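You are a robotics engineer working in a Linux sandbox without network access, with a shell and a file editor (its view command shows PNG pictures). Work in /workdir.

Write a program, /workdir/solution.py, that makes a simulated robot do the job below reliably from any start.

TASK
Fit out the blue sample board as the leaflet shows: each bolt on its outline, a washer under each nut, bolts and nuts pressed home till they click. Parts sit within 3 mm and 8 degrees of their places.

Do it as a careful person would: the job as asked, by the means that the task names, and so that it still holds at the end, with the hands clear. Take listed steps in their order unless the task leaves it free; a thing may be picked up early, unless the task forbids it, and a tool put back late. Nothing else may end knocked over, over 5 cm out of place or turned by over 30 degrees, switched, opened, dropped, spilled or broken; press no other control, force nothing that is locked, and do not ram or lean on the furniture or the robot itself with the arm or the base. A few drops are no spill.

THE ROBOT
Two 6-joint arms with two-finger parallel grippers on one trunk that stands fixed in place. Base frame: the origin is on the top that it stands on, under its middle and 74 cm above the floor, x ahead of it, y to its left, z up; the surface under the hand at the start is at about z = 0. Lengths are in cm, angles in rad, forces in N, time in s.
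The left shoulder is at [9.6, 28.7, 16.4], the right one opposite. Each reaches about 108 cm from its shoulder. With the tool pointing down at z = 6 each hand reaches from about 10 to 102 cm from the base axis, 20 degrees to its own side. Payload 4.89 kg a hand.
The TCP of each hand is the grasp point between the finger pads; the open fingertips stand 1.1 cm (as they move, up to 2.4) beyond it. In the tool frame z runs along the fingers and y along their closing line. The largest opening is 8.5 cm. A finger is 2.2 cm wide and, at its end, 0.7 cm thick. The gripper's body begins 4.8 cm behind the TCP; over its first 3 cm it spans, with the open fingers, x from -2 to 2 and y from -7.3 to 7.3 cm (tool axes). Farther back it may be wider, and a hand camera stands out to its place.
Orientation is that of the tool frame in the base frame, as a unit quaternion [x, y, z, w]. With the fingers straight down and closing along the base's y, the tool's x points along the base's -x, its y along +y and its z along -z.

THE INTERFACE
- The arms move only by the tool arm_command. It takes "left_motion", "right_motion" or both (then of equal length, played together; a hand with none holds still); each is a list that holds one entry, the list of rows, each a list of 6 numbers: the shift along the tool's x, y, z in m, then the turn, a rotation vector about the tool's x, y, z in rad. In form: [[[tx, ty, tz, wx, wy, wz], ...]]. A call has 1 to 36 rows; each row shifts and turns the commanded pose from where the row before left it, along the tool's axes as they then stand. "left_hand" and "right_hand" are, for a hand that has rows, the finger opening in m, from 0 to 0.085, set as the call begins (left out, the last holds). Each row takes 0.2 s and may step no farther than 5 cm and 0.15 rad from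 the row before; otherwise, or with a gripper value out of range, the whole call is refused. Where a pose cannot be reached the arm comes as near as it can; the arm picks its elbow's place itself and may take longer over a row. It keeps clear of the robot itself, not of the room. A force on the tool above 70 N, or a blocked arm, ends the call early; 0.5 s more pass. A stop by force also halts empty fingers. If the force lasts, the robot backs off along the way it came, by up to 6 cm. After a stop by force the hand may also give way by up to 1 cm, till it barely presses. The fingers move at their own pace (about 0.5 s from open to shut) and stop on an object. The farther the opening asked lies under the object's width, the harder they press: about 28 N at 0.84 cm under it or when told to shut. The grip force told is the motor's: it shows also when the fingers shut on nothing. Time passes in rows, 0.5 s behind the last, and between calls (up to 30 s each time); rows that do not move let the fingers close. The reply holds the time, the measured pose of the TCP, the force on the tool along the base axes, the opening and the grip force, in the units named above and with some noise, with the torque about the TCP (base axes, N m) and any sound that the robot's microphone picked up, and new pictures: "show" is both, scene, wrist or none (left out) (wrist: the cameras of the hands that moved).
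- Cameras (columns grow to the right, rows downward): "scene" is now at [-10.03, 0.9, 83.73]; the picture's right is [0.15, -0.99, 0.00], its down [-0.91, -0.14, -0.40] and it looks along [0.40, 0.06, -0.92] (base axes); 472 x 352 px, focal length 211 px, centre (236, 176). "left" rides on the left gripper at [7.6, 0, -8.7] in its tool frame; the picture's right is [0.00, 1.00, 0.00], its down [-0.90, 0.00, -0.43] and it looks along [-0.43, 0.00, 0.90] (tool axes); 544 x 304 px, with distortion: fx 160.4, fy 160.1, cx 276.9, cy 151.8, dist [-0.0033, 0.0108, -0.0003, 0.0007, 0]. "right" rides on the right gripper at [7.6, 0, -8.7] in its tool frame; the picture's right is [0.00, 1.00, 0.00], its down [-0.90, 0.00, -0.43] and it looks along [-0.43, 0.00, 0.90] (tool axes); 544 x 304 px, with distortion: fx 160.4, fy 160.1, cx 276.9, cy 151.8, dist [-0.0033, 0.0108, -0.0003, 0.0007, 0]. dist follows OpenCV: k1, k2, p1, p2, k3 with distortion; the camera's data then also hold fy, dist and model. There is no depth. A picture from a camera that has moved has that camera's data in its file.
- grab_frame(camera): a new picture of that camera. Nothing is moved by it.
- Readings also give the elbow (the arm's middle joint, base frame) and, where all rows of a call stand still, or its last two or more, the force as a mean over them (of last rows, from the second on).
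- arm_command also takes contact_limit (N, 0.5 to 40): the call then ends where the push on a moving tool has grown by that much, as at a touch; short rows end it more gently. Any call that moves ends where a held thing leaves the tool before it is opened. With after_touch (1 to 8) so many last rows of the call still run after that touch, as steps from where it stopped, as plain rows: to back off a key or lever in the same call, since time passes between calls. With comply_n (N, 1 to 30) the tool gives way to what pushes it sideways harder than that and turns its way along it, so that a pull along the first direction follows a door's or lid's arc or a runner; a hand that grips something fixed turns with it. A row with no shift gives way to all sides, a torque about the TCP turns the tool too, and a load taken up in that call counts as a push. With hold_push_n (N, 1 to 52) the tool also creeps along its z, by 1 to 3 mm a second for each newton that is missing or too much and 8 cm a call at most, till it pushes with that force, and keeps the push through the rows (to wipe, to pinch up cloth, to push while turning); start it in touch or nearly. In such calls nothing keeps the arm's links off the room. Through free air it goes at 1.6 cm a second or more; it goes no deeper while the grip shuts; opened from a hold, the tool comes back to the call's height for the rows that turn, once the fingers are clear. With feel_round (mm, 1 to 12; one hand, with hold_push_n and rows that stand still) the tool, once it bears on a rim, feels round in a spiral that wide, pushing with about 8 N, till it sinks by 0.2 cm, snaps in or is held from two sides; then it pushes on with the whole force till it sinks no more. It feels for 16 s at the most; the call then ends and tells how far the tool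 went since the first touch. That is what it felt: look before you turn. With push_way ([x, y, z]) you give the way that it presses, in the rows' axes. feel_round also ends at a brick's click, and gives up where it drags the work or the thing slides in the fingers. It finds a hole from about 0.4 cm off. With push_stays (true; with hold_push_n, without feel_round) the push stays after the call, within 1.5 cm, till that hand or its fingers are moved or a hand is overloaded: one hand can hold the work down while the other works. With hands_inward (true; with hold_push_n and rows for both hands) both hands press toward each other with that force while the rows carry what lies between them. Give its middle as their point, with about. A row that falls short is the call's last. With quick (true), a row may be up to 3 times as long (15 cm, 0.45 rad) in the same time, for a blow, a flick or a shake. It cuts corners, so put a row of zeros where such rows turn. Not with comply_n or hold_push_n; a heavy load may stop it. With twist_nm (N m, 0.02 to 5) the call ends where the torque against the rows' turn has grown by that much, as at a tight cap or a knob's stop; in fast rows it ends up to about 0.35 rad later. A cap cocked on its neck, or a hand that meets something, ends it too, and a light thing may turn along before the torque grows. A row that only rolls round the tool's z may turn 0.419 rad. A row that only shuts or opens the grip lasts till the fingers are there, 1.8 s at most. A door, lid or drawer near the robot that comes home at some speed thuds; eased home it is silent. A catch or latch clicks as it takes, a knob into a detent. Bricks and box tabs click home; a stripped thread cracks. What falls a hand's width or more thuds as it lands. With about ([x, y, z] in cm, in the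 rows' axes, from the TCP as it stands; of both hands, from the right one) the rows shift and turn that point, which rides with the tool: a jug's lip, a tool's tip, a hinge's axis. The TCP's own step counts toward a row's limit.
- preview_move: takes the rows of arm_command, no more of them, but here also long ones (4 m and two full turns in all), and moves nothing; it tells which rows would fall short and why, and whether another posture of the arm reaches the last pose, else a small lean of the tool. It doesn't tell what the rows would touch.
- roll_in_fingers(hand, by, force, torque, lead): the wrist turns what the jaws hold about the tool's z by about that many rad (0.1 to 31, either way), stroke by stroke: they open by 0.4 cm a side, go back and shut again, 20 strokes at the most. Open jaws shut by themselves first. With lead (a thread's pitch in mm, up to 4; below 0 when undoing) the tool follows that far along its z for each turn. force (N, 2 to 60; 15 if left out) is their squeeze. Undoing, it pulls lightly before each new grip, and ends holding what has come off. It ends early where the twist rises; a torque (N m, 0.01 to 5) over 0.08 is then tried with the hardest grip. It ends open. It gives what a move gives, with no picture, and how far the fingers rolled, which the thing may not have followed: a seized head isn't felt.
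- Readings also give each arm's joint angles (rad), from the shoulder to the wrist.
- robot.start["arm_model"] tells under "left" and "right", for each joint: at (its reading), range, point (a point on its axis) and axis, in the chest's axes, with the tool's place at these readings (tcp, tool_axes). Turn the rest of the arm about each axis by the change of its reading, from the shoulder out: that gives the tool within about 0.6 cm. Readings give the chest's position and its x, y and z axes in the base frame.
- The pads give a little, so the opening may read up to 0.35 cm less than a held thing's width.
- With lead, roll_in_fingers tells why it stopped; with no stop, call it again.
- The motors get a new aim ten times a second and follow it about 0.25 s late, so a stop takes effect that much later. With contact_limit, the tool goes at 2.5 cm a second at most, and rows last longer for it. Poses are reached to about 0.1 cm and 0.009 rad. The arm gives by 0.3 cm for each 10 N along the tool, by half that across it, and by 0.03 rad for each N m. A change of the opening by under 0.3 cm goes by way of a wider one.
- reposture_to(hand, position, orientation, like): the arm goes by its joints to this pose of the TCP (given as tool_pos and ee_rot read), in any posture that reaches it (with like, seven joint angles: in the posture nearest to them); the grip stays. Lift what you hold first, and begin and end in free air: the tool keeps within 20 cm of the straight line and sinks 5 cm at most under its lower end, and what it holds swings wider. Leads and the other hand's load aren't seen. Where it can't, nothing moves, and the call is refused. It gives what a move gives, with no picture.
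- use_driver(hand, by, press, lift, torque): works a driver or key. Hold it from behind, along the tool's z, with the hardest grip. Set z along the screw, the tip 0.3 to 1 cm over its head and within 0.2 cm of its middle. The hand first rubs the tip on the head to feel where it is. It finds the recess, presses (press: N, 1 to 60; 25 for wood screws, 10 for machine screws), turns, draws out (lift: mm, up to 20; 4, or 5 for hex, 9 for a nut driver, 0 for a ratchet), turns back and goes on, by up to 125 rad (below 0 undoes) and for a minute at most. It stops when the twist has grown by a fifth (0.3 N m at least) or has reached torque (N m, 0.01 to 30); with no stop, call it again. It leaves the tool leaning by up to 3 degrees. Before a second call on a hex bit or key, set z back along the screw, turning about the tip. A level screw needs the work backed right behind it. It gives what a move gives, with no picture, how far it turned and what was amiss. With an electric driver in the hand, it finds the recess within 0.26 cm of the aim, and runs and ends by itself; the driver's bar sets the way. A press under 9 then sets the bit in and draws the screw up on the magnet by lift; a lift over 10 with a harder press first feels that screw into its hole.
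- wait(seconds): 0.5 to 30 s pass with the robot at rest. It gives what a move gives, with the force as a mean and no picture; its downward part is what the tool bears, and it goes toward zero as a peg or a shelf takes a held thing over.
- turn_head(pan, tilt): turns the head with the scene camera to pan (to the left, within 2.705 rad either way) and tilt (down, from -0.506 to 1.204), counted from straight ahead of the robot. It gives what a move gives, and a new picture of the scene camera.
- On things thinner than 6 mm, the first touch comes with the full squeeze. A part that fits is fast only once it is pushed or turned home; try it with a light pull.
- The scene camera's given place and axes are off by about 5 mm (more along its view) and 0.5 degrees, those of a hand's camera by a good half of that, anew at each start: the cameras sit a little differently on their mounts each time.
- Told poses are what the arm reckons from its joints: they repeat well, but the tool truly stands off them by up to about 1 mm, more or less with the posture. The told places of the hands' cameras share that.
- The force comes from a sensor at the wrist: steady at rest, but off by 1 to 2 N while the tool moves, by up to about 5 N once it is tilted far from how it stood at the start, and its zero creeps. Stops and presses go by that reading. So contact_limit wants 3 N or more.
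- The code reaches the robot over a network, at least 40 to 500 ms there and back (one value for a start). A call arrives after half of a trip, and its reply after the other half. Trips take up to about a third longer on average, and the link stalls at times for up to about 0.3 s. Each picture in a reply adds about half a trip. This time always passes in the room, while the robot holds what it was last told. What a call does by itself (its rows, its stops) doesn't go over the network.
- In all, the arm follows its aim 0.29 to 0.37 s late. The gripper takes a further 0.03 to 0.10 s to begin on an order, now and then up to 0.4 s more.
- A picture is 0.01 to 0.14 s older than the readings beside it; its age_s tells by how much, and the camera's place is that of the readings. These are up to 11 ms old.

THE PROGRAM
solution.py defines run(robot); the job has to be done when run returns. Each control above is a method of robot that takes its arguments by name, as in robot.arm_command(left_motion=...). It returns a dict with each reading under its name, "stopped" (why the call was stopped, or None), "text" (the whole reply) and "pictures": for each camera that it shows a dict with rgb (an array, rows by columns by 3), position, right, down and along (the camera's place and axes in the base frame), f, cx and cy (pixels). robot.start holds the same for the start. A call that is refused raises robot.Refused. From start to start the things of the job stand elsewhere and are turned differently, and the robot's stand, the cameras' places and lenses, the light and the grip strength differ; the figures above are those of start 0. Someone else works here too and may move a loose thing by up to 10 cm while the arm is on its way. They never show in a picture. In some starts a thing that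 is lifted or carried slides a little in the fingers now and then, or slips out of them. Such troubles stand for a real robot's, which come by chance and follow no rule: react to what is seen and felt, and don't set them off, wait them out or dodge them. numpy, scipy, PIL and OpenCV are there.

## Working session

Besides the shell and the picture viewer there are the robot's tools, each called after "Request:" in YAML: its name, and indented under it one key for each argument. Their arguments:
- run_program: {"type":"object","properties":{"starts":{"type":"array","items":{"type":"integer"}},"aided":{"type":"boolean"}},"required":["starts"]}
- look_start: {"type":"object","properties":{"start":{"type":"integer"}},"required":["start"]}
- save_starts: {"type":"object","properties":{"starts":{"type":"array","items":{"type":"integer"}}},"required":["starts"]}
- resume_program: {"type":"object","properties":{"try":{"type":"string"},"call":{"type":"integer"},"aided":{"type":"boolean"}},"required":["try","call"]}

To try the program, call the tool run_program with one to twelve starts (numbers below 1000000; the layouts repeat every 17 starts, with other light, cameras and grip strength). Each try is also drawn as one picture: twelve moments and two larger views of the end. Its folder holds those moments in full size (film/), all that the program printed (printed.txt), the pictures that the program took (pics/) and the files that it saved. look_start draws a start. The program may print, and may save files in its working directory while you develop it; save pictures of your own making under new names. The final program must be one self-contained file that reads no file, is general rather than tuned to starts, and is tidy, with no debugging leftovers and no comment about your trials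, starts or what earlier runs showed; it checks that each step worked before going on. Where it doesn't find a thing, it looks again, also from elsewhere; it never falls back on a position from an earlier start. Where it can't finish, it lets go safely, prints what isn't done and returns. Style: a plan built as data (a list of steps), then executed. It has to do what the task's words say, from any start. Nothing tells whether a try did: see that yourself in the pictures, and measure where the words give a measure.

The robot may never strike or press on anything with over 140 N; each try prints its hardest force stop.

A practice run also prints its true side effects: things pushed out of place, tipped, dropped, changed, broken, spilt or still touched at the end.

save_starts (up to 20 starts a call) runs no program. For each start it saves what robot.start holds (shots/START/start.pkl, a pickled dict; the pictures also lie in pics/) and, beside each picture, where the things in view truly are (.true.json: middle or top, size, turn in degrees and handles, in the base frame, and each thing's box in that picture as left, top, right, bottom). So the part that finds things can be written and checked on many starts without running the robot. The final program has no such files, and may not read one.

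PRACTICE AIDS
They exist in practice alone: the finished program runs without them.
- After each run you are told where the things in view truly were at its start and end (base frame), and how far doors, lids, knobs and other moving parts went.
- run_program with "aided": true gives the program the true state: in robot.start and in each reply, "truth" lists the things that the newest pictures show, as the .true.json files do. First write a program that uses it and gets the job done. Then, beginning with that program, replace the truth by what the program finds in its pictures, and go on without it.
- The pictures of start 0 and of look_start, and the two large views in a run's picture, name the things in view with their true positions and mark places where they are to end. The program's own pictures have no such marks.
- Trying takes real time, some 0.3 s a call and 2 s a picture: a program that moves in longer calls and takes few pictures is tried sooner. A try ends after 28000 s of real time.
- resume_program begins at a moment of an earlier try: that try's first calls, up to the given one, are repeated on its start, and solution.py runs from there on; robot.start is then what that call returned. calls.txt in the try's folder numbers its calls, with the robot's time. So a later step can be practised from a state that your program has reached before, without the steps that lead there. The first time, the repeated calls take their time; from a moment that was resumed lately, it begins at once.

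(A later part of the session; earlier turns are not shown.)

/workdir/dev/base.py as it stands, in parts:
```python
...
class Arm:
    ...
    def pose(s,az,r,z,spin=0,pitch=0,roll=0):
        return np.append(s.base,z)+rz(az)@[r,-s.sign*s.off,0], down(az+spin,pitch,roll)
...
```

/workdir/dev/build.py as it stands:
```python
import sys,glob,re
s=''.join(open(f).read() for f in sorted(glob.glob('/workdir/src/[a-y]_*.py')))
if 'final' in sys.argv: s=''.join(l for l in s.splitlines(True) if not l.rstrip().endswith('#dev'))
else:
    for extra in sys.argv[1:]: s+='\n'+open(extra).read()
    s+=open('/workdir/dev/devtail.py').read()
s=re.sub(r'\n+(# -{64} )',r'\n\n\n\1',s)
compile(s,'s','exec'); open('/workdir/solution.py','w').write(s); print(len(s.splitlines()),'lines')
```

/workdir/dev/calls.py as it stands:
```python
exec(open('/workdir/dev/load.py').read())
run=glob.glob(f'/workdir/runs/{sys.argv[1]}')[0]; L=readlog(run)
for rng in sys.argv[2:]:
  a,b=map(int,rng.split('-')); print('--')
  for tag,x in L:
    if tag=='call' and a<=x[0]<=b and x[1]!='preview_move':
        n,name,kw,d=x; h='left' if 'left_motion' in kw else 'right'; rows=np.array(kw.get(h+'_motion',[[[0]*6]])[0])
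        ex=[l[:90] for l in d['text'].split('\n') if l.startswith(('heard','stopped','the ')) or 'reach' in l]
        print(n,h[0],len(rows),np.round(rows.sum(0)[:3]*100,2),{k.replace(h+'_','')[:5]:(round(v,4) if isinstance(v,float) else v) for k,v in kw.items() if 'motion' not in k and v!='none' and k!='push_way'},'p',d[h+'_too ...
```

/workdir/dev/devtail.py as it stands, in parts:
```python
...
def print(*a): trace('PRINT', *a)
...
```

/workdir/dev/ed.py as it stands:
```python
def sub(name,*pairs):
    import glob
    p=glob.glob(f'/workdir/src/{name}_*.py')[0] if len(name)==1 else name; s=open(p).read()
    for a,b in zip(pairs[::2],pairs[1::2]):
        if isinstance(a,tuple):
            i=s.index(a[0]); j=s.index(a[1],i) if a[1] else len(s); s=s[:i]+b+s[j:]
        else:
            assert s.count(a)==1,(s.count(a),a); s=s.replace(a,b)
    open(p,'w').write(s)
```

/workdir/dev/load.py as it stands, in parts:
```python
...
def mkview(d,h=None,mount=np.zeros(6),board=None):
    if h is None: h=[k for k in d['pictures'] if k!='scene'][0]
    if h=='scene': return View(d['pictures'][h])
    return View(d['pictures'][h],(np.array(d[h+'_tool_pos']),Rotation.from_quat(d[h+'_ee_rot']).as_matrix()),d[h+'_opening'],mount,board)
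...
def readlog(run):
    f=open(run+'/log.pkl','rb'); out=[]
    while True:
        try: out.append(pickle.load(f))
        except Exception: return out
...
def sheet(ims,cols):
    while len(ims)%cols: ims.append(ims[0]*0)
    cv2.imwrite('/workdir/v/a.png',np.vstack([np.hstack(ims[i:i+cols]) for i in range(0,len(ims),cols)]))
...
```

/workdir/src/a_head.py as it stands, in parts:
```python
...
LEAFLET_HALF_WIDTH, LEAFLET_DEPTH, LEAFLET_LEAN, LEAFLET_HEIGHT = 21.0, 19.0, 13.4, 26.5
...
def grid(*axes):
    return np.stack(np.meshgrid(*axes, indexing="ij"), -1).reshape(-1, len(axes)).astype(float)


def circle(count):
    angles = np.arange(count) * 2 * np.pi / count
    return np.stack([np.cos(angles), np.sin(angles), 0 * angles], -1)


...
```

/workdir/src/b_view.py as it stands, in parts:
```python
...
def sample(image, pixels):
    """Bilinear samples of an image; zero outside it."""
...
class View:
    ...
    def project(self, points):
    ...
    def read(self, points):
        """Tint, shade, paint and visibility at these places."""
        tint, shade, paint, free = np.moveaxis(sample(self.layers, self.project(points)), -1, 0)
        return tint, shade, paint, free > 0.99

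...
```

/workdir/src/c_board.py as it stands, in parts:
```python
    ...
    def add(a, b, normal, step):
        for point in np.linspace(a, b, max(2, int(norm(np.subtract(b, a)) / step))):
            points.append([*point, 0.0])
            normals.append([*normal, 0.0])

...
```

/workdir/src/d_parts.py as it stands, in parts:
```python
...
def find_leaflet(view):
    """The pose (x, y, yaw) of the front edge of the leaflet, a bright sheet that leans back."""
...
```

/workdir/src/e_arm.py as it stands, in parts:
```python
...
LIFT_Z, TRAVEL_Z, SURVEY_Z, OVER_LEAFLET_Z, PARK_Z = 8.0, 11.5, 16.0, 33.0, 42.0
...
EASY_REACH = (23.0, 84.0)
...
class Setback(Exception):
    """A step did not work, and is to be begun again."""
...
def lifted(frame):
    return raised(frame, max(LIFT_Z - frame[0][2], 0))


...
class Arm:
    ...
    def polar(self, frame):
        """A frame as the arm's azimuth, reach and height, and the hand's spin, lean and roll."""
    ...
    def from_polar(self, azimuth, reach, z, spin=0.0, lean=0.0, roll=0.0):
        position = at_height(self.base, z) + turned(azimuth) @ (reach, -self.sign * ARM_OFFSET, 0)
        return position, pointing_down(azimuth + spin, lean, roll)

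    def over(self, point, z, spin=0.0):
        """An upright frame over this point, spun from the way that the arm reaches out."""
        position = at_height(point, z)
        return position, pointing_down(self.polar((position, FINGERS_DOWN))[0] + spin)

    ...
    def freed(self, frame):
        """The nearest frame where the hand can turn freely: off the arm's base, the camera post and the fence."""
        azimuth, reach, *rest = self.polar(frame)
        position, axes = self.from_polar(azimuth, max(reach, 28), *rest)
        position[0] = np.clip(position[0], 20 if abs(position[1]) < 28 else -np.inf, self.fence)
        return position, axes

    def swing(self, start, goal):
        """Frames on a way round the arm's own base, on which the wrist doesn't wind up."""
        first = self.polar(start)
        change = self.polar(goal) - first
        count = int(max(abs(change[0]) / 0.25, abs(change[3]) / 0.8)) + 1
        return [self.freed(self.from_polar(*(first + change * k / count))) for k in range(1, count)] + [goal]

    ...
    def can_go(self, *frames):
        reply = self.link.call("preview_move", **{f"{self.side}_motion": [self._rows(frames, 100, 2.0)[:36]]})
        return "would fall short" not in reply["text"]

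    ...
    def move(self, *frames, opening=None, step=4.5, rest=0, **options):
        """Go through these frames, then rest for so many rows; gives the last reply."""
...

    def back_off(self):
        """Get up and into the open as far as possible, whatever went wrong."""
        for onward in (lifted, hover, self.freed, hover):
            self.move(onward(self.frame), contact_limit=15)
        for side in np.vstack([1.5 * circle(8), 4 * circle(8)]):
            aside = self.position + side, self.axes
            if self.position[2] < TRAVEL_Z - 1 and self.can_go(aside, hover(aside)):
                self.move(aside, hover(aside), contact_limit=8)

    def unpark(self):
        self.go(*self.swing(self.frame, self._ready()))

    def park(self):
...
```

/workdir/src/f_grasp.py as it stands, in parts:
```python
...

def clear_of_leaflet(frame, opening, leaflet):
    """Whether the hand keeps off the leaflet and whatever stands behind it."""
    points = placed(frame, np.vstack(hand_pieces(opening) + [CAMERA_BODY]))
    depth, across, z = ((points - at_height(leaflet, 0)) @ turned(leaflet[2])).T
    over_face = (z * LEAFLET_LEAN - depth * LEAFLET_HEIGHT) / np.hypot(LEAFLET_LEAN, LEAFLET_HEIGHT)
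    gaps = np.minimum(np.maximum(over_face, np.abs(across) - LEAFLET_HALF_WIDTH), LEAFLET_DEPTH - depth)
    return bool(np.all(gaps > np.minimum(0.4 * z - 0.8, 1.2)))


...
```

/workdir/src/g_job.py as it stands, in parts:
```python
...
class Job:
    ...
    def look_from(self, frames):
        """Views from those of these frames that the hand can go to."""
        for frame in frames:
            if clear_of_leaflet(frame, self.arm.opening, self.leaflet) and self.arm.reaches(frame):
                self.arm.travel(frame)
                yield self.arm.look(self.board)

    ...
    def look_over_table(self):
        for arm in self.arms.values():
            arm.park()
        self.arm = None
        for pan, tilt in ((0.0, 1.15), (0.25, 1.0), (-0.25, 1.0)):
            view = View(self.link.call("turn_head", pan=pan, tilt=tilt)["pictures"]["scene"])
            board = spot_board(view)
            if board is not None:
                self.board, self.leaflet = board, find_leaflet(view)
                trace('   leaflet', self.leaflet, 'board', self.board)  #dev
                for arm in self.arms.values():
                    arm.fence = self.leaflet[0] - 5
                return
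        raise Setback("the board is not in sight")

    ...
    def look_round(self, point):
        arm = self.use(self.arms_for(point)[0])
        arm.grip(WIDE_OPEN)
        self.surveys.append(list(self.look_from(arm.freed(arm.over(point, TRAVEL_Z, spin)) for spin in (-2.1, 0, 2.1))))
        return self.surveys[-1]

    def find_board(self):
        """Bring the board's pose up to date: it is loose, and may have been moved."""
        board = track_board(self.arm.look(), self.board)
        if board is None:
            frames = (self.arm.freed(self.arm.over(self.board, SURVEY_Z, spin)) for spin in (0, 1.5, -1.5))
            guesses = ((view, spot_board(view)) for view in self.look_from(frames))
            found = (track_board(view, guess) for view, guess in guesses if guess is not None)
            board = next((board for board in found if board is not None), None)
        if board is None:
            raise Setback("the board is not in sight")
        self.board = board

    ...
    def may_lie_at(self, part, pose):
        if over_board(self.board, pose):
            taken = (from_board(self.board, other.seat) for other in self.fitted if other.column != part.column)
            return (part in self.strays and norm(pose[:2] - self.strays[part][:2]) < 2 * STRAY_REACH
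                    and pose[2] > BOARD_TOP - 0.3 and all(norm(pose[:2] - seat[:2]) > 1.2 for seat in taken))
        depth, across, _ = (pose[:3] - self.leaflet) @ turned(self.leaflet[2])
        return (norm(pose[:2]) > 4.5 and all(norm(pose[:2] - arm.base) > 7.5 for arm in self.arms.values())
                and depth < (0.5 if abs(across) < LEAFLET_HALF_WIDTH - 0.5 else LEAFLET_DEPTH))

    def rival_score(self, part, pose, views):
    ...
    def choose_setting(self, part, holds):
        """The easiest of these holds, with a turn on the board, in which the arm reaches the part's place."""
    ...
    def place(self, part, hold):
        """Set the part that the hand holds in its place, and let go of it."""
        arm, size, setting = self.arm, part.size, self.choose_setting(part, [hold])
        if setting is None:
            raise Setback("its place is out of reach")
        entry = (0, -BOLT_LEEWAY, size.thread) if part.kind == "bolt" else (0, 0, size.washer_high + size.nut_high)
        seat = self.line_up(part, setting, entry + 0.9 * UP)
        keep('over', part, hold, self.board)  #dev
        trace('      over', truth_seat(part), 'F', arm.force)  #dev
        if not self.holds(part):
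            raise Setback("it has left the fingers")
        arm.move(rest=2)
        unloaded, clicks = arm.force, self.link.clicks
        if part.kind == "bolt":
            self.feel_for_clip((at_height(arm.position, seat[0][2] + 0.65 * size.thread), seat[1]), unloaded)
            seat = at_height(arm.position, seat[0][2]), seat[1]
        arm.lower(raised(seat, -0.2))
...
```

```bash
cd /workdir && python3 dev/calls.py 033_start148 644-694 | cut -c1-260; cat > /tmp/p.py <<'E'
exec(open('/workdir/dev/load.py').read())
for tag,x in readlog('/workdir/runs/033_start148'):
    if tag=='call' and x[0] in (676,677,678,679,680,681,682,683,686,687,688,689,690,691):
        print(x[0],x[1],x[3].get('right_joint angles'),x[3].get('right_tool_pos'),x[3].get('right_ee_rot'))
    if tag=='call' and x[0] in (689,692,693,694): print(x[3]['text'][-600:] if x[1]=='preview_move' else '')
E
python3 /tmp/p.py; grep leaflet runs/033_start148/out.txt
```

```text
--
644 r 3 [-4.63  0.74  0.97] {} p [54.6, -30.05, 11.51] F [-0.1, -0.3, -0.7] T [0.08, -0.04, 0.01] o 4.12 0.1 
645 r 2 [0.5  0.07 5.97] {'conta': 8} p [54.89, -29.41, 5.56] F [-0.1, -0.6, -0.8] T [0.11, -0.05, 0.01] o 4.12 0.0 
646 r 1 [0. 0. 0.] {'show': 'wrist'} p [54.88, -29.41, 5.58] F [-0.7, 0.0, -0.3] T [0.03, -0.13, 0.0] o 4.12 0.1 
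647 r 3 [0. 0. 0.] {'hand': 0.085} p [54.88, -29.41, 5.57] F [-0.1, -0.4, -0.6] T [0.09, -0.04, 0.0] o 8.48 0.2 
649 r 2 [-0.47 -0.   -5.95] {'conta': 12} p [54.44, -30.05, 11.51] F [-1.0, -0.3, -0.9] T [0.07, -0.17, -0.03] o 8.48 0.0 
650 r 28 [ 8.   11.83 -1.53] {} p [40.73, -29.04, 11.37] F [0.0, -0.2, -0.8] T [0.06, -0.02, 0.02] o 8.48 0.0 
651 r 1 [0. 0. 0.] {'show': 'wrist'} p [40.73, -29.04, 11.37] F [-0.2, -0.3, -1.0] T [0.07, -0.04, 0.01] o 8.48 0.0 
653 r 17 [-0.09 -0.1  -0.13] {} p [40.65, -29.04, 11.51] F [-0.3, -0.4, -1.0] T [0.07, -0.04, 0.02] o 8.48 0.0 
654 r 1 [0. 0. 0.] {'show': 'wrist'} p [40.64, -29.04, 11.51] F [0.0, -0.3, -0.9] T [0.05, 0.0, 0.01] o 8.48 0.0 
656 r 15 [ 0.04 -0.03  0.01] {} p [40.54, -29.03, 11.48] F [-0.3, -0.7, -0.5] T [0.11, -0.05, 0.01] o 8.48 0.1 
657 r 1 [0. 0. 0.] {'show': 'wrist'} p [40.54, -29.03, 11.49] F [-0.1, -0.5, -0.4] T [0.08, -0.02, 0.02] o 8.48 0.1 
658 r 3 [0. 0. 0.] {'hand': 0.085} p [40.54, -29.03, 11.49] F [0.0, -0.6, -0.7] T [0.1, -0.01, 0.01] o 8.48 0.1 
659 r 1 [0. 0. 0.] {'conta': 15} p [40.54, -29.03, 11.49] F [0.1, -1.0, -0.4] T [0.16, 0.02, 0.02] o 8.48 0.0 
660 r 1 [-0.    0.   -0.01] {'conta': 15} p [40.54, -29.03, 11.49] F [-0.2, -0.8, -0.3] T [0.13, -0.04, 0.02] o 8.48 0.1 
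661 r 1 [0. 0. 0.] {'conta': 15} p [40.54, -29.03, 11.49] F [-0.2, -0.7, -0.9] T [0.11, -0.04, 0.02] o 8.48 0.1 
662 r 1 [-0.    0.   -0.01] {'conta': 15} p [40.54, -29.03, 11.49] F [-0.1, -0.6, -0.5] T [0.1, -0.02, 0.03] o 8.48 0.1 
663 r 3 [0. 0. 0.] {'hand': 0.041} p [40.58, -29.04, 11.57] F [-0.1, -0.8, -1.4] T [0.11, -0.04, 0.02] o 4.12 0.2 
664 r 15 [  0.73   2.08 -30.43] {} p [37.95, -28.74, 41.99] F [-0.4, -0.9, -0.8] T [0.14, -0.06, 0.02] o 4.12 0.0 
665 r 34 [ -44.77 -109.13   -0.03] {} p [-32.14, -67.66, 42.1] F [-0.7, 0.0, -0.5] T [0.01, -0.11, 0.01] o 4.12 0.1 
666 l 34 [  54.07 -105.01    0.49] {} p [38.11, 28.47, 42.11] F [0.0, -0.6, 0.4] T [0.09, -0.05, -0.04] o 3.04 0.0 
667 l 3 [0. 0. 0.] {'hand': 0.041} p [38.02, 28.49, 42.1] F [-0.1, -0.5, -0.1] T [0.08, -0.03, -0.04] o 4.05 0.1 
668 l 34 [-45.04 109.39   0.05] {} p [-32.35, 67.42, 41.97] F [0.3, -0.2, -0.1] T [0.03, 0.02, -0.02] o 4.05 0.0 
669 r 34 [ 53.87 104.78  -0.11] {} p [38.09, -28.91, 41.68] F [-0.5, -1.3, -1.0] T [0.21, -0.09, 0.01] o 4.12 0.0 
670 r 3 [0. 0. 0.] {'hand': 0.085} p [38.12, -28.85, 41.77] F [-0.3, -0.4, -1.1] T [0.07, -0.06, 0.02] o 8.48 0.0 
672 r 15 [-1.55  1.64 30.26] {} p [40.65, -29.14, 11.41] F [-0.3, 0.0, -0.5] T [0.01, -0.05, 0.02] o 8.48 0.1 
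673 r 1 [0. 0. 0.] {'show': 'wrist'} p [40.64, -29.14, 11.43] F [-0.3, 0.4, -0.9] T [-0.05, -0.06, 0.02] o 8.48 0.1 
675 r 16 [-0.11 -0.05 -0.07] {} p [40.64, -29.37, 11.5] F [-0.7, 0.4, -0.6] T [-0.03, -0.11, 0.01] o 8.48 0.1 
676 r 1 [0. 0. 0.] {'show': 'wrist'} p [40.64, -29.38, 11.5] F [-0.2, -0.2, -1.0] T [0.05, -0.04, 0.01] o 8.48 0.0 
678 r 15 [-0.06  0.04  0.  ] {} p [40.69, -29.22, 11.49] F [0.0, -0.6, -0.5] T [0.1, 0.0, 0.02] o 8.48 0.2 
679 r 1 [0. 0. 0.] {'show': 'wrist'} p [40.68, -29.22, 11.49] F [-0.3, -0.4, -0.8] T [0.07, -0.06, 0.01] o 8.48 0.1 
680 r 3 [0. 0. 0.] {'hand': 0.0} p [40.68, -29.22, 11.49] F [0.0, -0.6, -1.1] T [0.1, -0.02, 0.01] o 0.0 31.0 
682 r 18 [-12.11  -8.81   8.44] {} p [58.17, -29.2, 11.33] F [-1.1, -1.2, -0.4] T [0.19, -0.2, 0.02] o 0.0 30.9 
683 r 2 [ 1.3  -0.49  5.69] {'conta': 8} p [60.2, -28.54, 5.93] F [-0.2, 0.0, 0.2] T [0.03, -0.05, -0.02] o 0.0 30.3 
684 r 14 [1.47 0.   2.2 ] {'conta': 4} p [60.19, -28.59, 3.93] F [-0.2, -0.9, 0.6] T [0.13, -0.11, 0.02] o 0.0 27.8 ['stopped in row 13 (right hand): touch; the']
685 r 3 [ 0.07 -0.01  0.1 ] {} p [60.18, -28.59, 3.92] F [-0.2, -0.5, 1.4] T [0.17, -0.14, 0.03] o 0.0 28.0 
686 r 9 [ 2.88  0.01 -1.99] {'conta': 15} p [57.2, -30.3, 3.93] F [0.7, 0.0, 2.4] T [0.17, -0.14, 0.0] o 0.0 31.1 
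687 r 1 [-2.32 -0.   -3.35] {'conta': 15} p [57.15, -30.33, 7.85] F [-0.4, -0.3, -1.0] T [0.11, -0.16, -0.02] o 0.0 30.7 
688 r 1 [-0.09 -0.   -4.37] {'conta': 15} p [55.12, -31.52, 11.52] F [-0.2, -0.8, -0.6] T [0.17, -0.1, 0.02] o 0.0 30.8 
689 r 4 [10.31  7.25 -7.12] {'conta': 15} p [41.12, -31.45, 11.55] F [-0.3, -0.6, -1.0] T [0.15, -0.13, 0.0] o 0.0 30.4 ['right hand out of reach, approached as far as the arm can: r']
690 r 1 [0. 0. 0.] {'conta': 15} p [41.12, -31.44, 11.54] F [-0.4, -0.5, -0.9] T [0.14, -0.14, -0.01] o 0.0 30.3 
691 r 3 [0. 0. 0.] {'hand': 0.085} p [41.12, -31.44, 11.54] F [-0.2, -0.2, -0.9] T [0.1, -0.11, -0.02] o 8.53 0.1 
676 arm_command [-0.023, -0.185, 0.0, 2.367, 2.183, 1.571, -0.01] [40.64, -29.38, 11.5] [0.006, 1.0, 0.0, 0.001]
677 preview_move None None None
678 arm_command [-0.014, -0.178, 0.0, 2.36, 2.18, 1.578, -2.105] [40.69, -29.22, 11.49] [0.865, -0.501, 0.0, 0.003]
679 arm_command [-0.014, -0.178, 0.0, 2.36, 2.18, 1.576, -2.101] [40.68, -29.22, 11.49] [0.865, -0.502, 0.0, 0.003]
680 arm_command [-0.014, -0.178, 0.0, 2.36, 2.18, 1.576, -2.101] [40.68, -29.22, 11.49] [0.865, -0.502, 0.0, 0.003]
681 preview_move None None None
682 arm_command [-0.192, 0.15, 0.0, 2.349, 2.958, 1.187, -0.649] [58.17, -29.2, 11.33] [-0.26, 0.921, 0.078, 0.28]
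683 arm_command [-0.164, 0.349, 0.0, 2.337, 3.175, 1.203, -0.595] [60.2, -28.54, 5.93] [-0.248, 0.922, 0.077, 0.287]
686 arm_command [-0.223, 0.361, 0.0, 2.435, 3.267, 1.173, -0.651] [57.2, -30.3, 3.93] [-0.247, 0.922, 0.077, 0.288]
687 arm_command [-0.223, 0.23, 0.0, 2.417, 3.117, 1.175, -0.653] [57.15, -30.33, 7.85] [-0.248, 0.922, 0.076, 0.287]
688 arm_command [-0.271, 0.068, 0.0, 2.447, 2.965, 1.154, -0.698] [55.12, -31.52, 11.52] [-0.248, 0.922, 0.076, 0.287]
689 arm_command [-0.447, -0.454, 0.0, 2.773, 2.686, 1.086, -0.878] [41.12, -31.45, 11.55] [-0.247, 0.923, 0.077, 0.285]

690 arm_command [-0.445, -0.454, 0.0, 2.772, 2.684, 1.087, -0.878] [41.12, -31.44, 11.54] [-0.247, 0.923, 0.078, 0.284]
691 arm_command [-0.447, -0.454, 0.0, 2.772, 2.684, 1.087, -0.878] [41.12, -31.44, 11.54] [-0.247, 0.923, 0.078, 0.284]
right hand would fall short: row 1, 2, 3, 4, 5, 6, 7, 8, 9, 10, 11, 12, 13, 14, 15, 16, 17 (row 1: the arm would meet the robot's body; short by 0.5 cm and 0.0 rad; another posture of the arm reaches the last pose)
right hand would fall short: row 1 (row 1: the arm would meet the robot's body; short by 0.5 cm and 0.0 rad; another posture of the arm reaches the last pose)
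right hand would fall short: row 1 (row 1: the arm would meet the robot's body; short by 0.5 cm and 0.0 rad; another posture of the arm reaches the last pose)
   7    leaflet [45.64 -0.64 -0.06] board [20.    8.    2.07  4.71]
```

View /workdir/runs/033_start148/film.png

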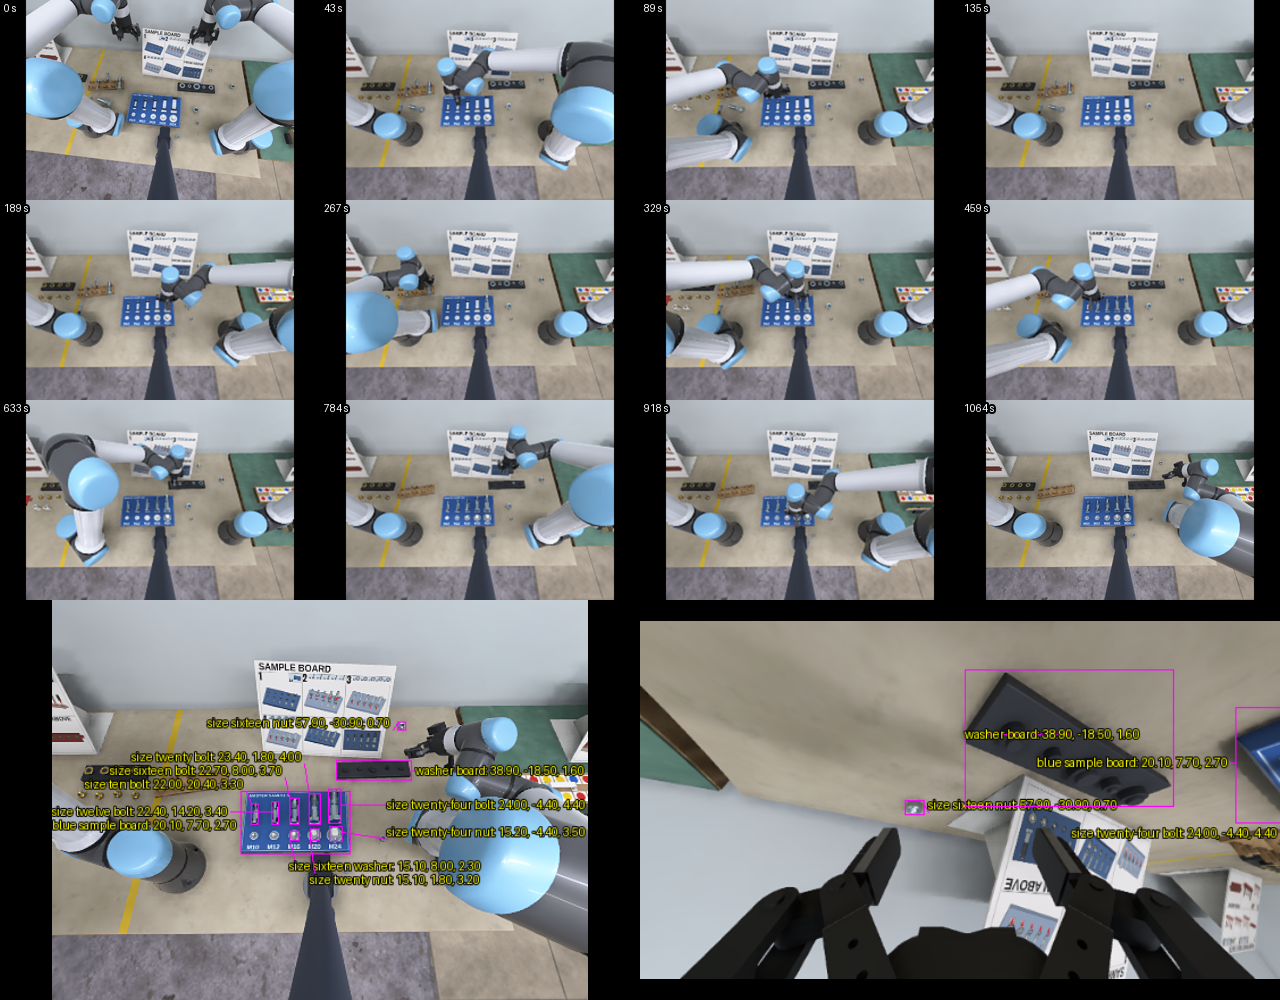

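```bash
cd /workdir && cat src/d_parts.py
```

```text
# ---------------------------------------------------------------- finding the parts

EDGE_PIXELS = {"bolt": 1.7, "washer": 1.0, "nut": 1.4}
SPREADS = {"bolt": (0.3, 0.3, 0.35, 0.06, 0.1), "washer": (0.25, 0.25, 0.15, 0, 0), "nut": (0.2, 0.2, 0, 0.3, 0)}
GOOD_FIT = {"bolt": 0.6, "washer": 0.68, "nut": 0.55}


@lru_cache(None)
def outline(part):
    """Points on the rim of the part's upper side, their outward normals, and their weights in each stretch of
    the rim. The lower side and upright faces are left out: they mirror whatever the part lies on."""
    size = part.size
    if part.kind == "bolt":
        shank, head, end = size.thread / 2, 0.53 * size.flats, size.length / 2
        rows = []
        for side in (-1, 1):
            rims = [(x, 0.9 * shank, 0.3, 0, side > 0) for x in np.linspace(size.head + 0.6 - end, end - 0.4, 7)]
            rims += [(0.03 - end, 0.9 * head, angle, -1, 2) for angle in (1.05, 1.25, 1.45)]
            rims += [(end - 0.08, 0.75 * shank, angle, 1, 3) for angle in (1.0, 1.4)]
            rims += [(size.head * k - end, head, 0.2, 0, 4) for k in (0.3, 0.7)]
            rims += [(size.head * k - end, head, angle, 2 * k - 1, 4) for k in (0, 1) for angle in (0.5, 0.7)]
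            rows += [(x, side * radius * np.cos(angle), radius * np.sin(angle), axial, side * (axial == 0), 0, stretch)
                     for x, radius, angle, axial, stretch in rims]
        points, normals, stretch = np.split(np.array(rows), [3, 6], 1)
    else:
        rim, hole = circle(30), circle(12)
        radius = np.full((len(rim), 1), part.width / 2)
        if part.kind == "nut":
            radius[:, 0] /= np.cos(np.arange(len(rim)) % 5 * np.pi / 15 - np.pi / 6)
        chamfered = rim * radius - 0.58 * (radius - part.width / 2) * UP
        points = np.vstack([chamfered, hole * 0.5 * size.thread]) + part.height / 2 * UP
        normals, stretch = np.vstack([rim, -hole]), np.minimum(np.arange(42) // 10, 3)[:, None]
    member = stretch == np.unique(stretch)
    return points, normals, member / member.sum(0)


def footprint(part, points):
    """How far these places, in the part's axes, lie outside its shadow."""
    size, x, y = part.size, points[..., 0], np.abs(points[..., 1])
    if part.kind != "bolt":
        return np.hypot(x, y) - part.width * (0.53 if part.kind == "nut" else 0.5)
    head = np.maximum(np.abs(x + (size.length - size.head) / 2) - size.head / 2, y - 0.53 * size.flats)
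    return np.minimum(head, np.maximum(np.abs(x) - size.length / 2, y - size.thread / 2))


def steel(tint, shade, paint):
    return ramp(tint, 0.04, 0.32) * ramp(tint, 0.9, 0.65) * ramp(shade, -1.2, -0.55) * (1 - paint)


def outline_score(part, frames, view):
    """From 0 to 1 for each stretch of the outline, how well the view shows steel inside it and none outside."""
    points, normals, stretches = outline(part)
    pixels = view.project(placed(frames, points))
    outward = view.project(placed(frames, points + 0.05 * normals)) - pixels
    outward *= EDGE_PIXELS[part.kind] / (norm(outward)[..., None] + 1e-9)
    inner, outer = (np.moveaxis(sample(view.layers, pixels + side * outward), -1, 0) for side in (-1, 1))
    seen = inner[3] + outer[3] > 1.98
    if part.kind != "bolt":
        alike = steel(*outer[:3]) * np.exp(np.minimum(outer[1] - inner[1], 0) / 0.5)
        return np.where(seen, steel(*inner[:3]) * (1 - alike), 0.3) @ stretches
    # The flanks of a bolt's head mirror the ground, so any edge counts there; its back has to be steel all along.
    edge = np.tanh(np.hypot(4 * (inner[0] - outer[0]), 1.5 * (inner[1] - outer[1])))
    score = np.where(stretches[:, 4] > 0, edge, steel(*inner[:3]) * (1 - steel(outer[0], 0, outer[2])))
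    *colour, back_seen = view.read(placed(frames, spine(part)))
    back = np.where(back_seen, ramp(steel(*colour), 0.1, 0.6), 0.85).mean(-1, keepdims=True)
    return np.concatenate([np.where(seen, score, 0.3) @ stretches, back ** 4], -1)


def spine(part):
    """Points along the middle of the part's upper side."""
    size = part.size
    if part.kind != "bolt":
        return circle(12) * (part.width + size.thread) / 4 + part.height / 2 * UP
    return grid(np.linspace(size.head + 0.3, size.length - 0.4, 12) - size.length / 2,
                [-0.15 * size.thread, 0.15 * size.thread], [0.4 * size.thread])


def sunk(part, poses):
    """How far these poses would put the part into the table."""
    if part.kind != "bolt":
        return np.maximum(part.height / 2 - poses[..., 2], 0)
    rise = (part.size.length / 2 - 0.3) * np.sin(poses[..., 4])
    return np.maximum(np.maximum(part.size.flats / 2 - 0.8 * rise, part.width / 2 + rise) - poses[..., 2], 0)


def fit_part(part, pose, views, spread):
    """Settle a rough pose in the views that show it best; gives the score and the pose."""
    points = placed(frame_of(pose), outline(part)[0])
    weights = np.array([np.sqrt(view.detail(pose[:3])) * ramp(view.read(points)[3].mean(), 0.6, 1) for view in views])
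    chosen = [k for k in np.argsort(-weights)[:3] if weights[k] > 0.1 * weights.max()]
    if not chosen:
        return 0.0, pose

    def score(poses):
        stretches = sum(weights[k] * outline_score(part, frame_of(poses), views[k]) for k in chosen)
        return np.exp(np.log(stretches / weights[chosen].sum() + 0.05).mean(-1)) - 0.4 * sunk(part, poses)

    pose = climb(score, pose, spread)
    return float(score(pose)), pose


def steel_at(views, points):
    """From 0 to 1, how far the views agree on steel at these places."""
    total, weights = np.zeros(len(points)), 1e-5
    for view in views:
        *colour, seen = view.read(points)
        weight = seen * view.detail(points)
        total, weights = total + weight * steel(*colour), weights + weight
    return (total / weights).astype(np.float32)


def likely_poses(part, views, area, supports, allowed, count):
    """Rough poses where the plan of steel looks most like the part, lying at one of these support heights."""
    step = 0.25
    reach = np.ceil((part.size.length if part.kind == "bolt" else part.width) / 2 + 1.2)
    xs, ys = (np.arange(low - reach, high + reach, step) for low, high in area)
    span = np.arange(-reach, reach + 0.01, step)
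    found = []
    for support in supports:
        z = support + part.lying_z
        plan = steel_at(views, grid(xs, ys, [z + 0.35 * part.height])).reshape(len(xs), -1)
        yaws = np.radians(np.arange(0, 360, 7.5)) if part.kind == "bolt" else [0.0]
        scores = []
        for yaw in yaws:
            local = grid(span, span, [0]) @ turned(yaw)
            outside = footprint(part, local)
            hole = (part.kind != "bolt") & (norm(local) < 0.45 * part.size.thread)
            body, border = (outside < -0.05) & ~hole, ((outside > 0.15) & (outside < 0.8)) + 2 * hole
            pattern = (body / body.sum() - border / border.sum()).reshape(len(span), -1)
            scores.append(cv2.matchTemplate(plan, pattern.astype(np.float32), cv2.TM_CCORR))
        best = np.max(scores, 0)
        for i, j in np.argwhere((best > 0.15) & (best == cv2.dilate(best, np.ones((7, 7))))):
            pose = np.array([xs[i] + reach, ys[j] + reach, z, yaws[np.argmax([s[i, j] for s in scores])], 0.0])
            found.append((best[i, j], pose))
    poses = []
    for _, pose in sorted(found, key=lambda entry: -entry[0]):
        if len(poses) < count and allowed(pose) and sum(norm(pose[:2] - other[:2]) < 2 for other in poses) < 2:
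            poses.append(pose)
    return poses


def thread_at_tip(part, pose, views):
    """From -1 to 1, whether the tip of a bolt in this pose looks darker and bluer than its neck, as a thread does."""
    contrasts = []
    for view in views:
        tint, shade, _, seen = view.read(placed(frame_of(pose), spine(part)))
        threaded = 6 * tint - shade
        contrasts.append((threaded[-8:].mean() - threaded[:8].mean(), seen.all() * view.detail(pose[:3])))
    contrast, weight = np.transpose(contrasts)
    return np.tanh(4 * contrast @ weight / (weight.sum() + 1e-6))


def slid(part, pose, views, other, z):
    """The pose, at this height, in which another part would show where this one does in the view that shows it best."""
    top = pose[:3] + 0.4 * part.height * UP
    ray = max(views, key=lambda view: view.read(top)[3] * view.detail(top)).origin - top
    return np.append(at_height(top + ray / ray[2] * (z + 0.4 * other.height - top[2]), z), pose[3:])


def settle(part, pose, views, askew=False):
    """The best fit near a rough pose, trying a bolt both ways round, and with askew also propped on other things;
    gives the score and the pose."""
    def refine(start, spread):
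        score, found = fit_part(part, start, views, spread)
        if score > 0.35:
            score, found = fit_part(part, found, views, 0.4 * np.array(spread))
        return score, found, 0.04 * thread_at_tip(part, found, views) if part.kind == "bolt" else 0

    ways = (0, np.pi) if part.kind == "bolt" else (0,)
    fits = [refine(np.append(pose[:3], (pose[3] + way, pose[4] * np.cos(way))), SPREADS[part.kind]) for way in ways]
    if askew and max(score for score, _, _ in fits) < GOOD_FIT[part.kind] + 0.15:
        tilts, spread = {"bolt": (product(ways, (-0.3, 0, 0.3)), (0.1, 0.15)),
                         "washer": (product(np.arange(6) * np.pi / 3, [0.5]), (0.5, 0.25)),
                         "nut": ([(0, 0)], (0.3, 0))}[part.kind]
        propped = slid(part, pose, views, part, pose[2] + 0.5)
        for turn, pitch in tilts:
            score, found, bonus = refine(np.append(propped[:3], (pose[3] + turn, pitch)), (0.3, 0.3, 0.5, *spread))
            fits.append((score - 0.05, found, bonus))
    return max(fits, key=lambda fit: fit[0] + fit[2])[:2]


def find_leaflet(view):
    """The pose (x, y, yaw) of the front edge of the leaflet, a bright sheet that leans back."""
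    slope = np.array([LEAFLET_LEAN, 0, LEAFLET_HEIGHT])
    across, up = np.array([0, LEAFLET_HALF_WIDTH, 0]), slope / norm(slope)
    edges = [(k * across + end * slope, (2 * end - 1) * up) for end in (0, 1) for k in np.linspace(-0.9, 0.9, 9)]
    edges += [(k * slope + side * across, (0, side, 0)) for side in (-1, 1) for k in np.linspace(0.05, 0.95, 8)]
    points, normals = np.moveaxis(np.array(edges, float), 1, 0)

    def score(poses):
        frames = poses * (1, 1, 0), turned(poses[:, 2])
        inner, outer = (view.read(placed(frames, points + side * 0.8 * normals))[1] for side in (-1, 1))
        return (np.tanh((inner - outer) / 0.2) * ramp(inner, -0.3, 0.05)).mean(1)

    poses = grid(np.arange(30, 66), np.arange(-30, 35), np.arange(-0.28, 0.29, 0.07))
    return climb(score, poses[score(poses).argmax()], (0.5, 0.5, 0.03))
```

```bash
cd /workdir && cat > /tmp/p.py <<'E'
exec(open('/workdir/dev/load.py').read())
VERBOSE=False
ims=[];done=set()
for run in sorted(glob.glob('/workdir/runs/033_*')+glob.glob('/workdir/runs/023_*')):
    L=int(run.split('start')[1])%17
    if L in done: continue
    done.add(L)
    f=open(run+'/log.pkl','rb')
    while True:
        tag,x=pickle.load(f)
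        if tag=='call' and x[1]=='turn_head': break
    v=mkview(x[3],'scene'); lf=find_leaflet(v)
    xs=np.arange(85,40,-0.25); ys=np.arange(70,-60,-0.25)
    im=sample(v.rgb,v.project(grid(xs,ys,[0]))).reshape(len(xs),-1,3).astype(np.uint8)[...,::-1].copy()
    wall=lf[0]+19+21*abs(lf[2])
    r=int((85-wall)*4)
    for c in range(0,520,12): im[r,c:c+4]=(0,0,255)
    cv2.putText(im,f'L{L} wall {wall:.1f}',(3,12),0,.45,(0,0,255),1)
    ims.append(im)
sheet(ims,3)
E
python3 /tmp/p.py
```

```text
(no output)
```

View /workdir/v/a.png

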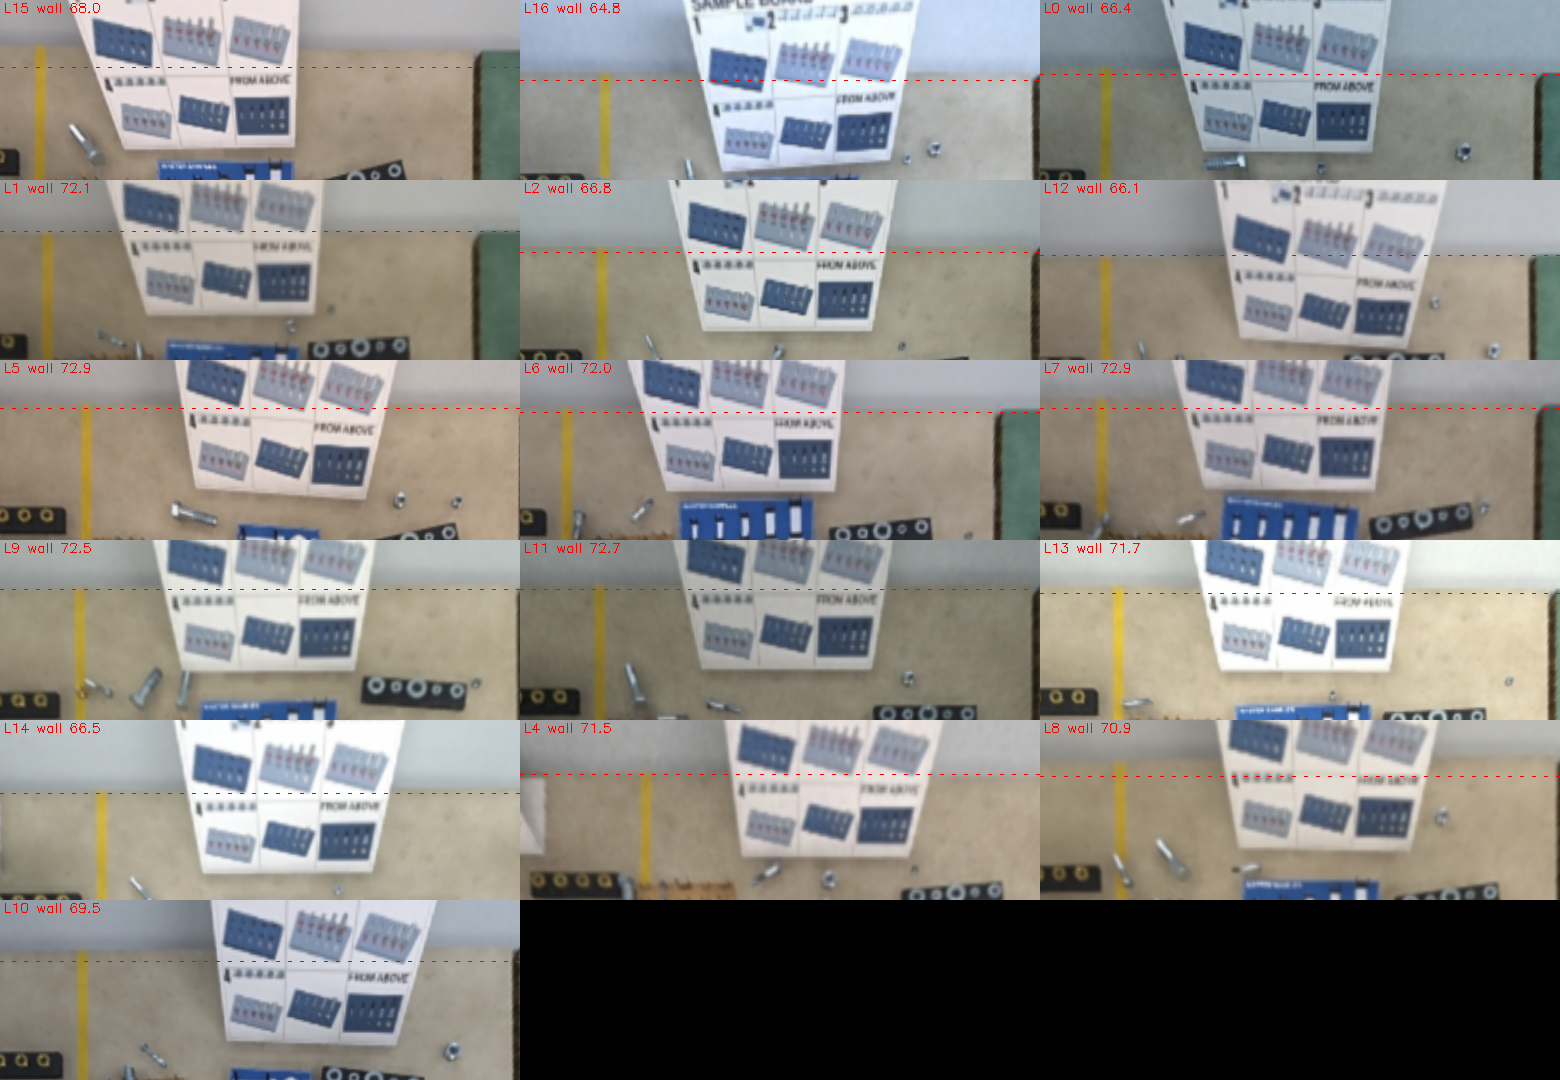

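```bash
cd /workdir && cat > /tmp/e.py <<'E'
exec(open('/workdir/dev/ed.py').read())
sub('f',
'''def clear_of_leaflet(frame, opening, leaflet):
    """Whether the hand keeps off the leaflet and whatever stands behind it."""
''','''def wall_behind(leaflet):
    """The least x at which a wall may stand behind the leaflet."""
    return leaflet[0] + LEAFLET_DEPTH + LEAFLET_HALF_WIDTH * abs(np.sin(leaflet[2]))


def clear_of_leaflet(frame, opening, leaflet):
    """Whether the hand keeps off the leaflet and the wall."""
''',
'''    gaps = np.minimum(np.maximum(over_face, np.abs(across) - LEAFLET_HALF_WIDTH), LEAFLET_DEPTH - depth)
''','''    gaps = np.minimum(np.maximum(over_face, np.abs(across) - LEAFLET_HALF_WIDTH), wall_behind(leaflet) - points[:, 0])
''')
sub('e',
'''    def swing(self, start, goal):
''','''    def righted(self, frame):
        azimuth, reach, z, spin, _, _ = self.polar(frame)
        return self.from_polar(azimuth, min(reach, EASY_REACH[1]), z, spin)

    def swing(self, start, goal):
''',
('''    def back_off(self):''','''    def unpark'''),
'''    def back_off(self):
        """Get up, into the open and upright as far as possible, whatever went wrong."""
        for onward in (lifted, hover):
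            self.move(onward(self.frame), contact_limit=15)
        for side in np.vstack([1.5 * circle(8), 4 * circle(8)]):
            aside = self.position + side, self.axes
            if self.position[2] < LIFT_Z - 1 and self.can_go(aside, lifted(aside)):
                self.move(aside, lifted(aside), contact_limit=8)
        for onward in (self.freed, hover, self.righted):
            self.move(onward(self.frame), contact_limit=15)

''')
sub('g',
'''                and depth < (0.5 if abs(across) < LEAFLET_HALF_WIDTH - 0.5 else LEAFLET_DEPTH))
''','''                and (depth < 0.5 or abs(across) > LEAFLET_HALF_WIDTH - 0.5) and pose[0] < wall_behind(self.leaflet))
''',
('''        self.surveys.append(list(self.look_from(arm.freed(''','''    def find_board'''),
'''        views = list(self.look_from(arm.freed(arm.over(point, TRAVEL_Z, spin)) for spin in (-2.1, 0, 2.1)))
        if not views:
            raise Setback(f"the {arm.side} hand gets no look at it")
        self.surveys.append(views)
        return views

''',
'''        if setting is None:
            raise Setback("its place is out of reach")
''','''        if setting is None:
            arm.back_off()
            setting = self.choose_setting(part, [hold])
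        if setting is None:
            raise Setback("its place is out of reach")
''')
E
python3 /tmp/e.py && python3 dev/build.py final && python3 dev/lint.py; python3 dev/build.py
```

```text
1695 lines
unused def run
undefined set()
1771 lines
```

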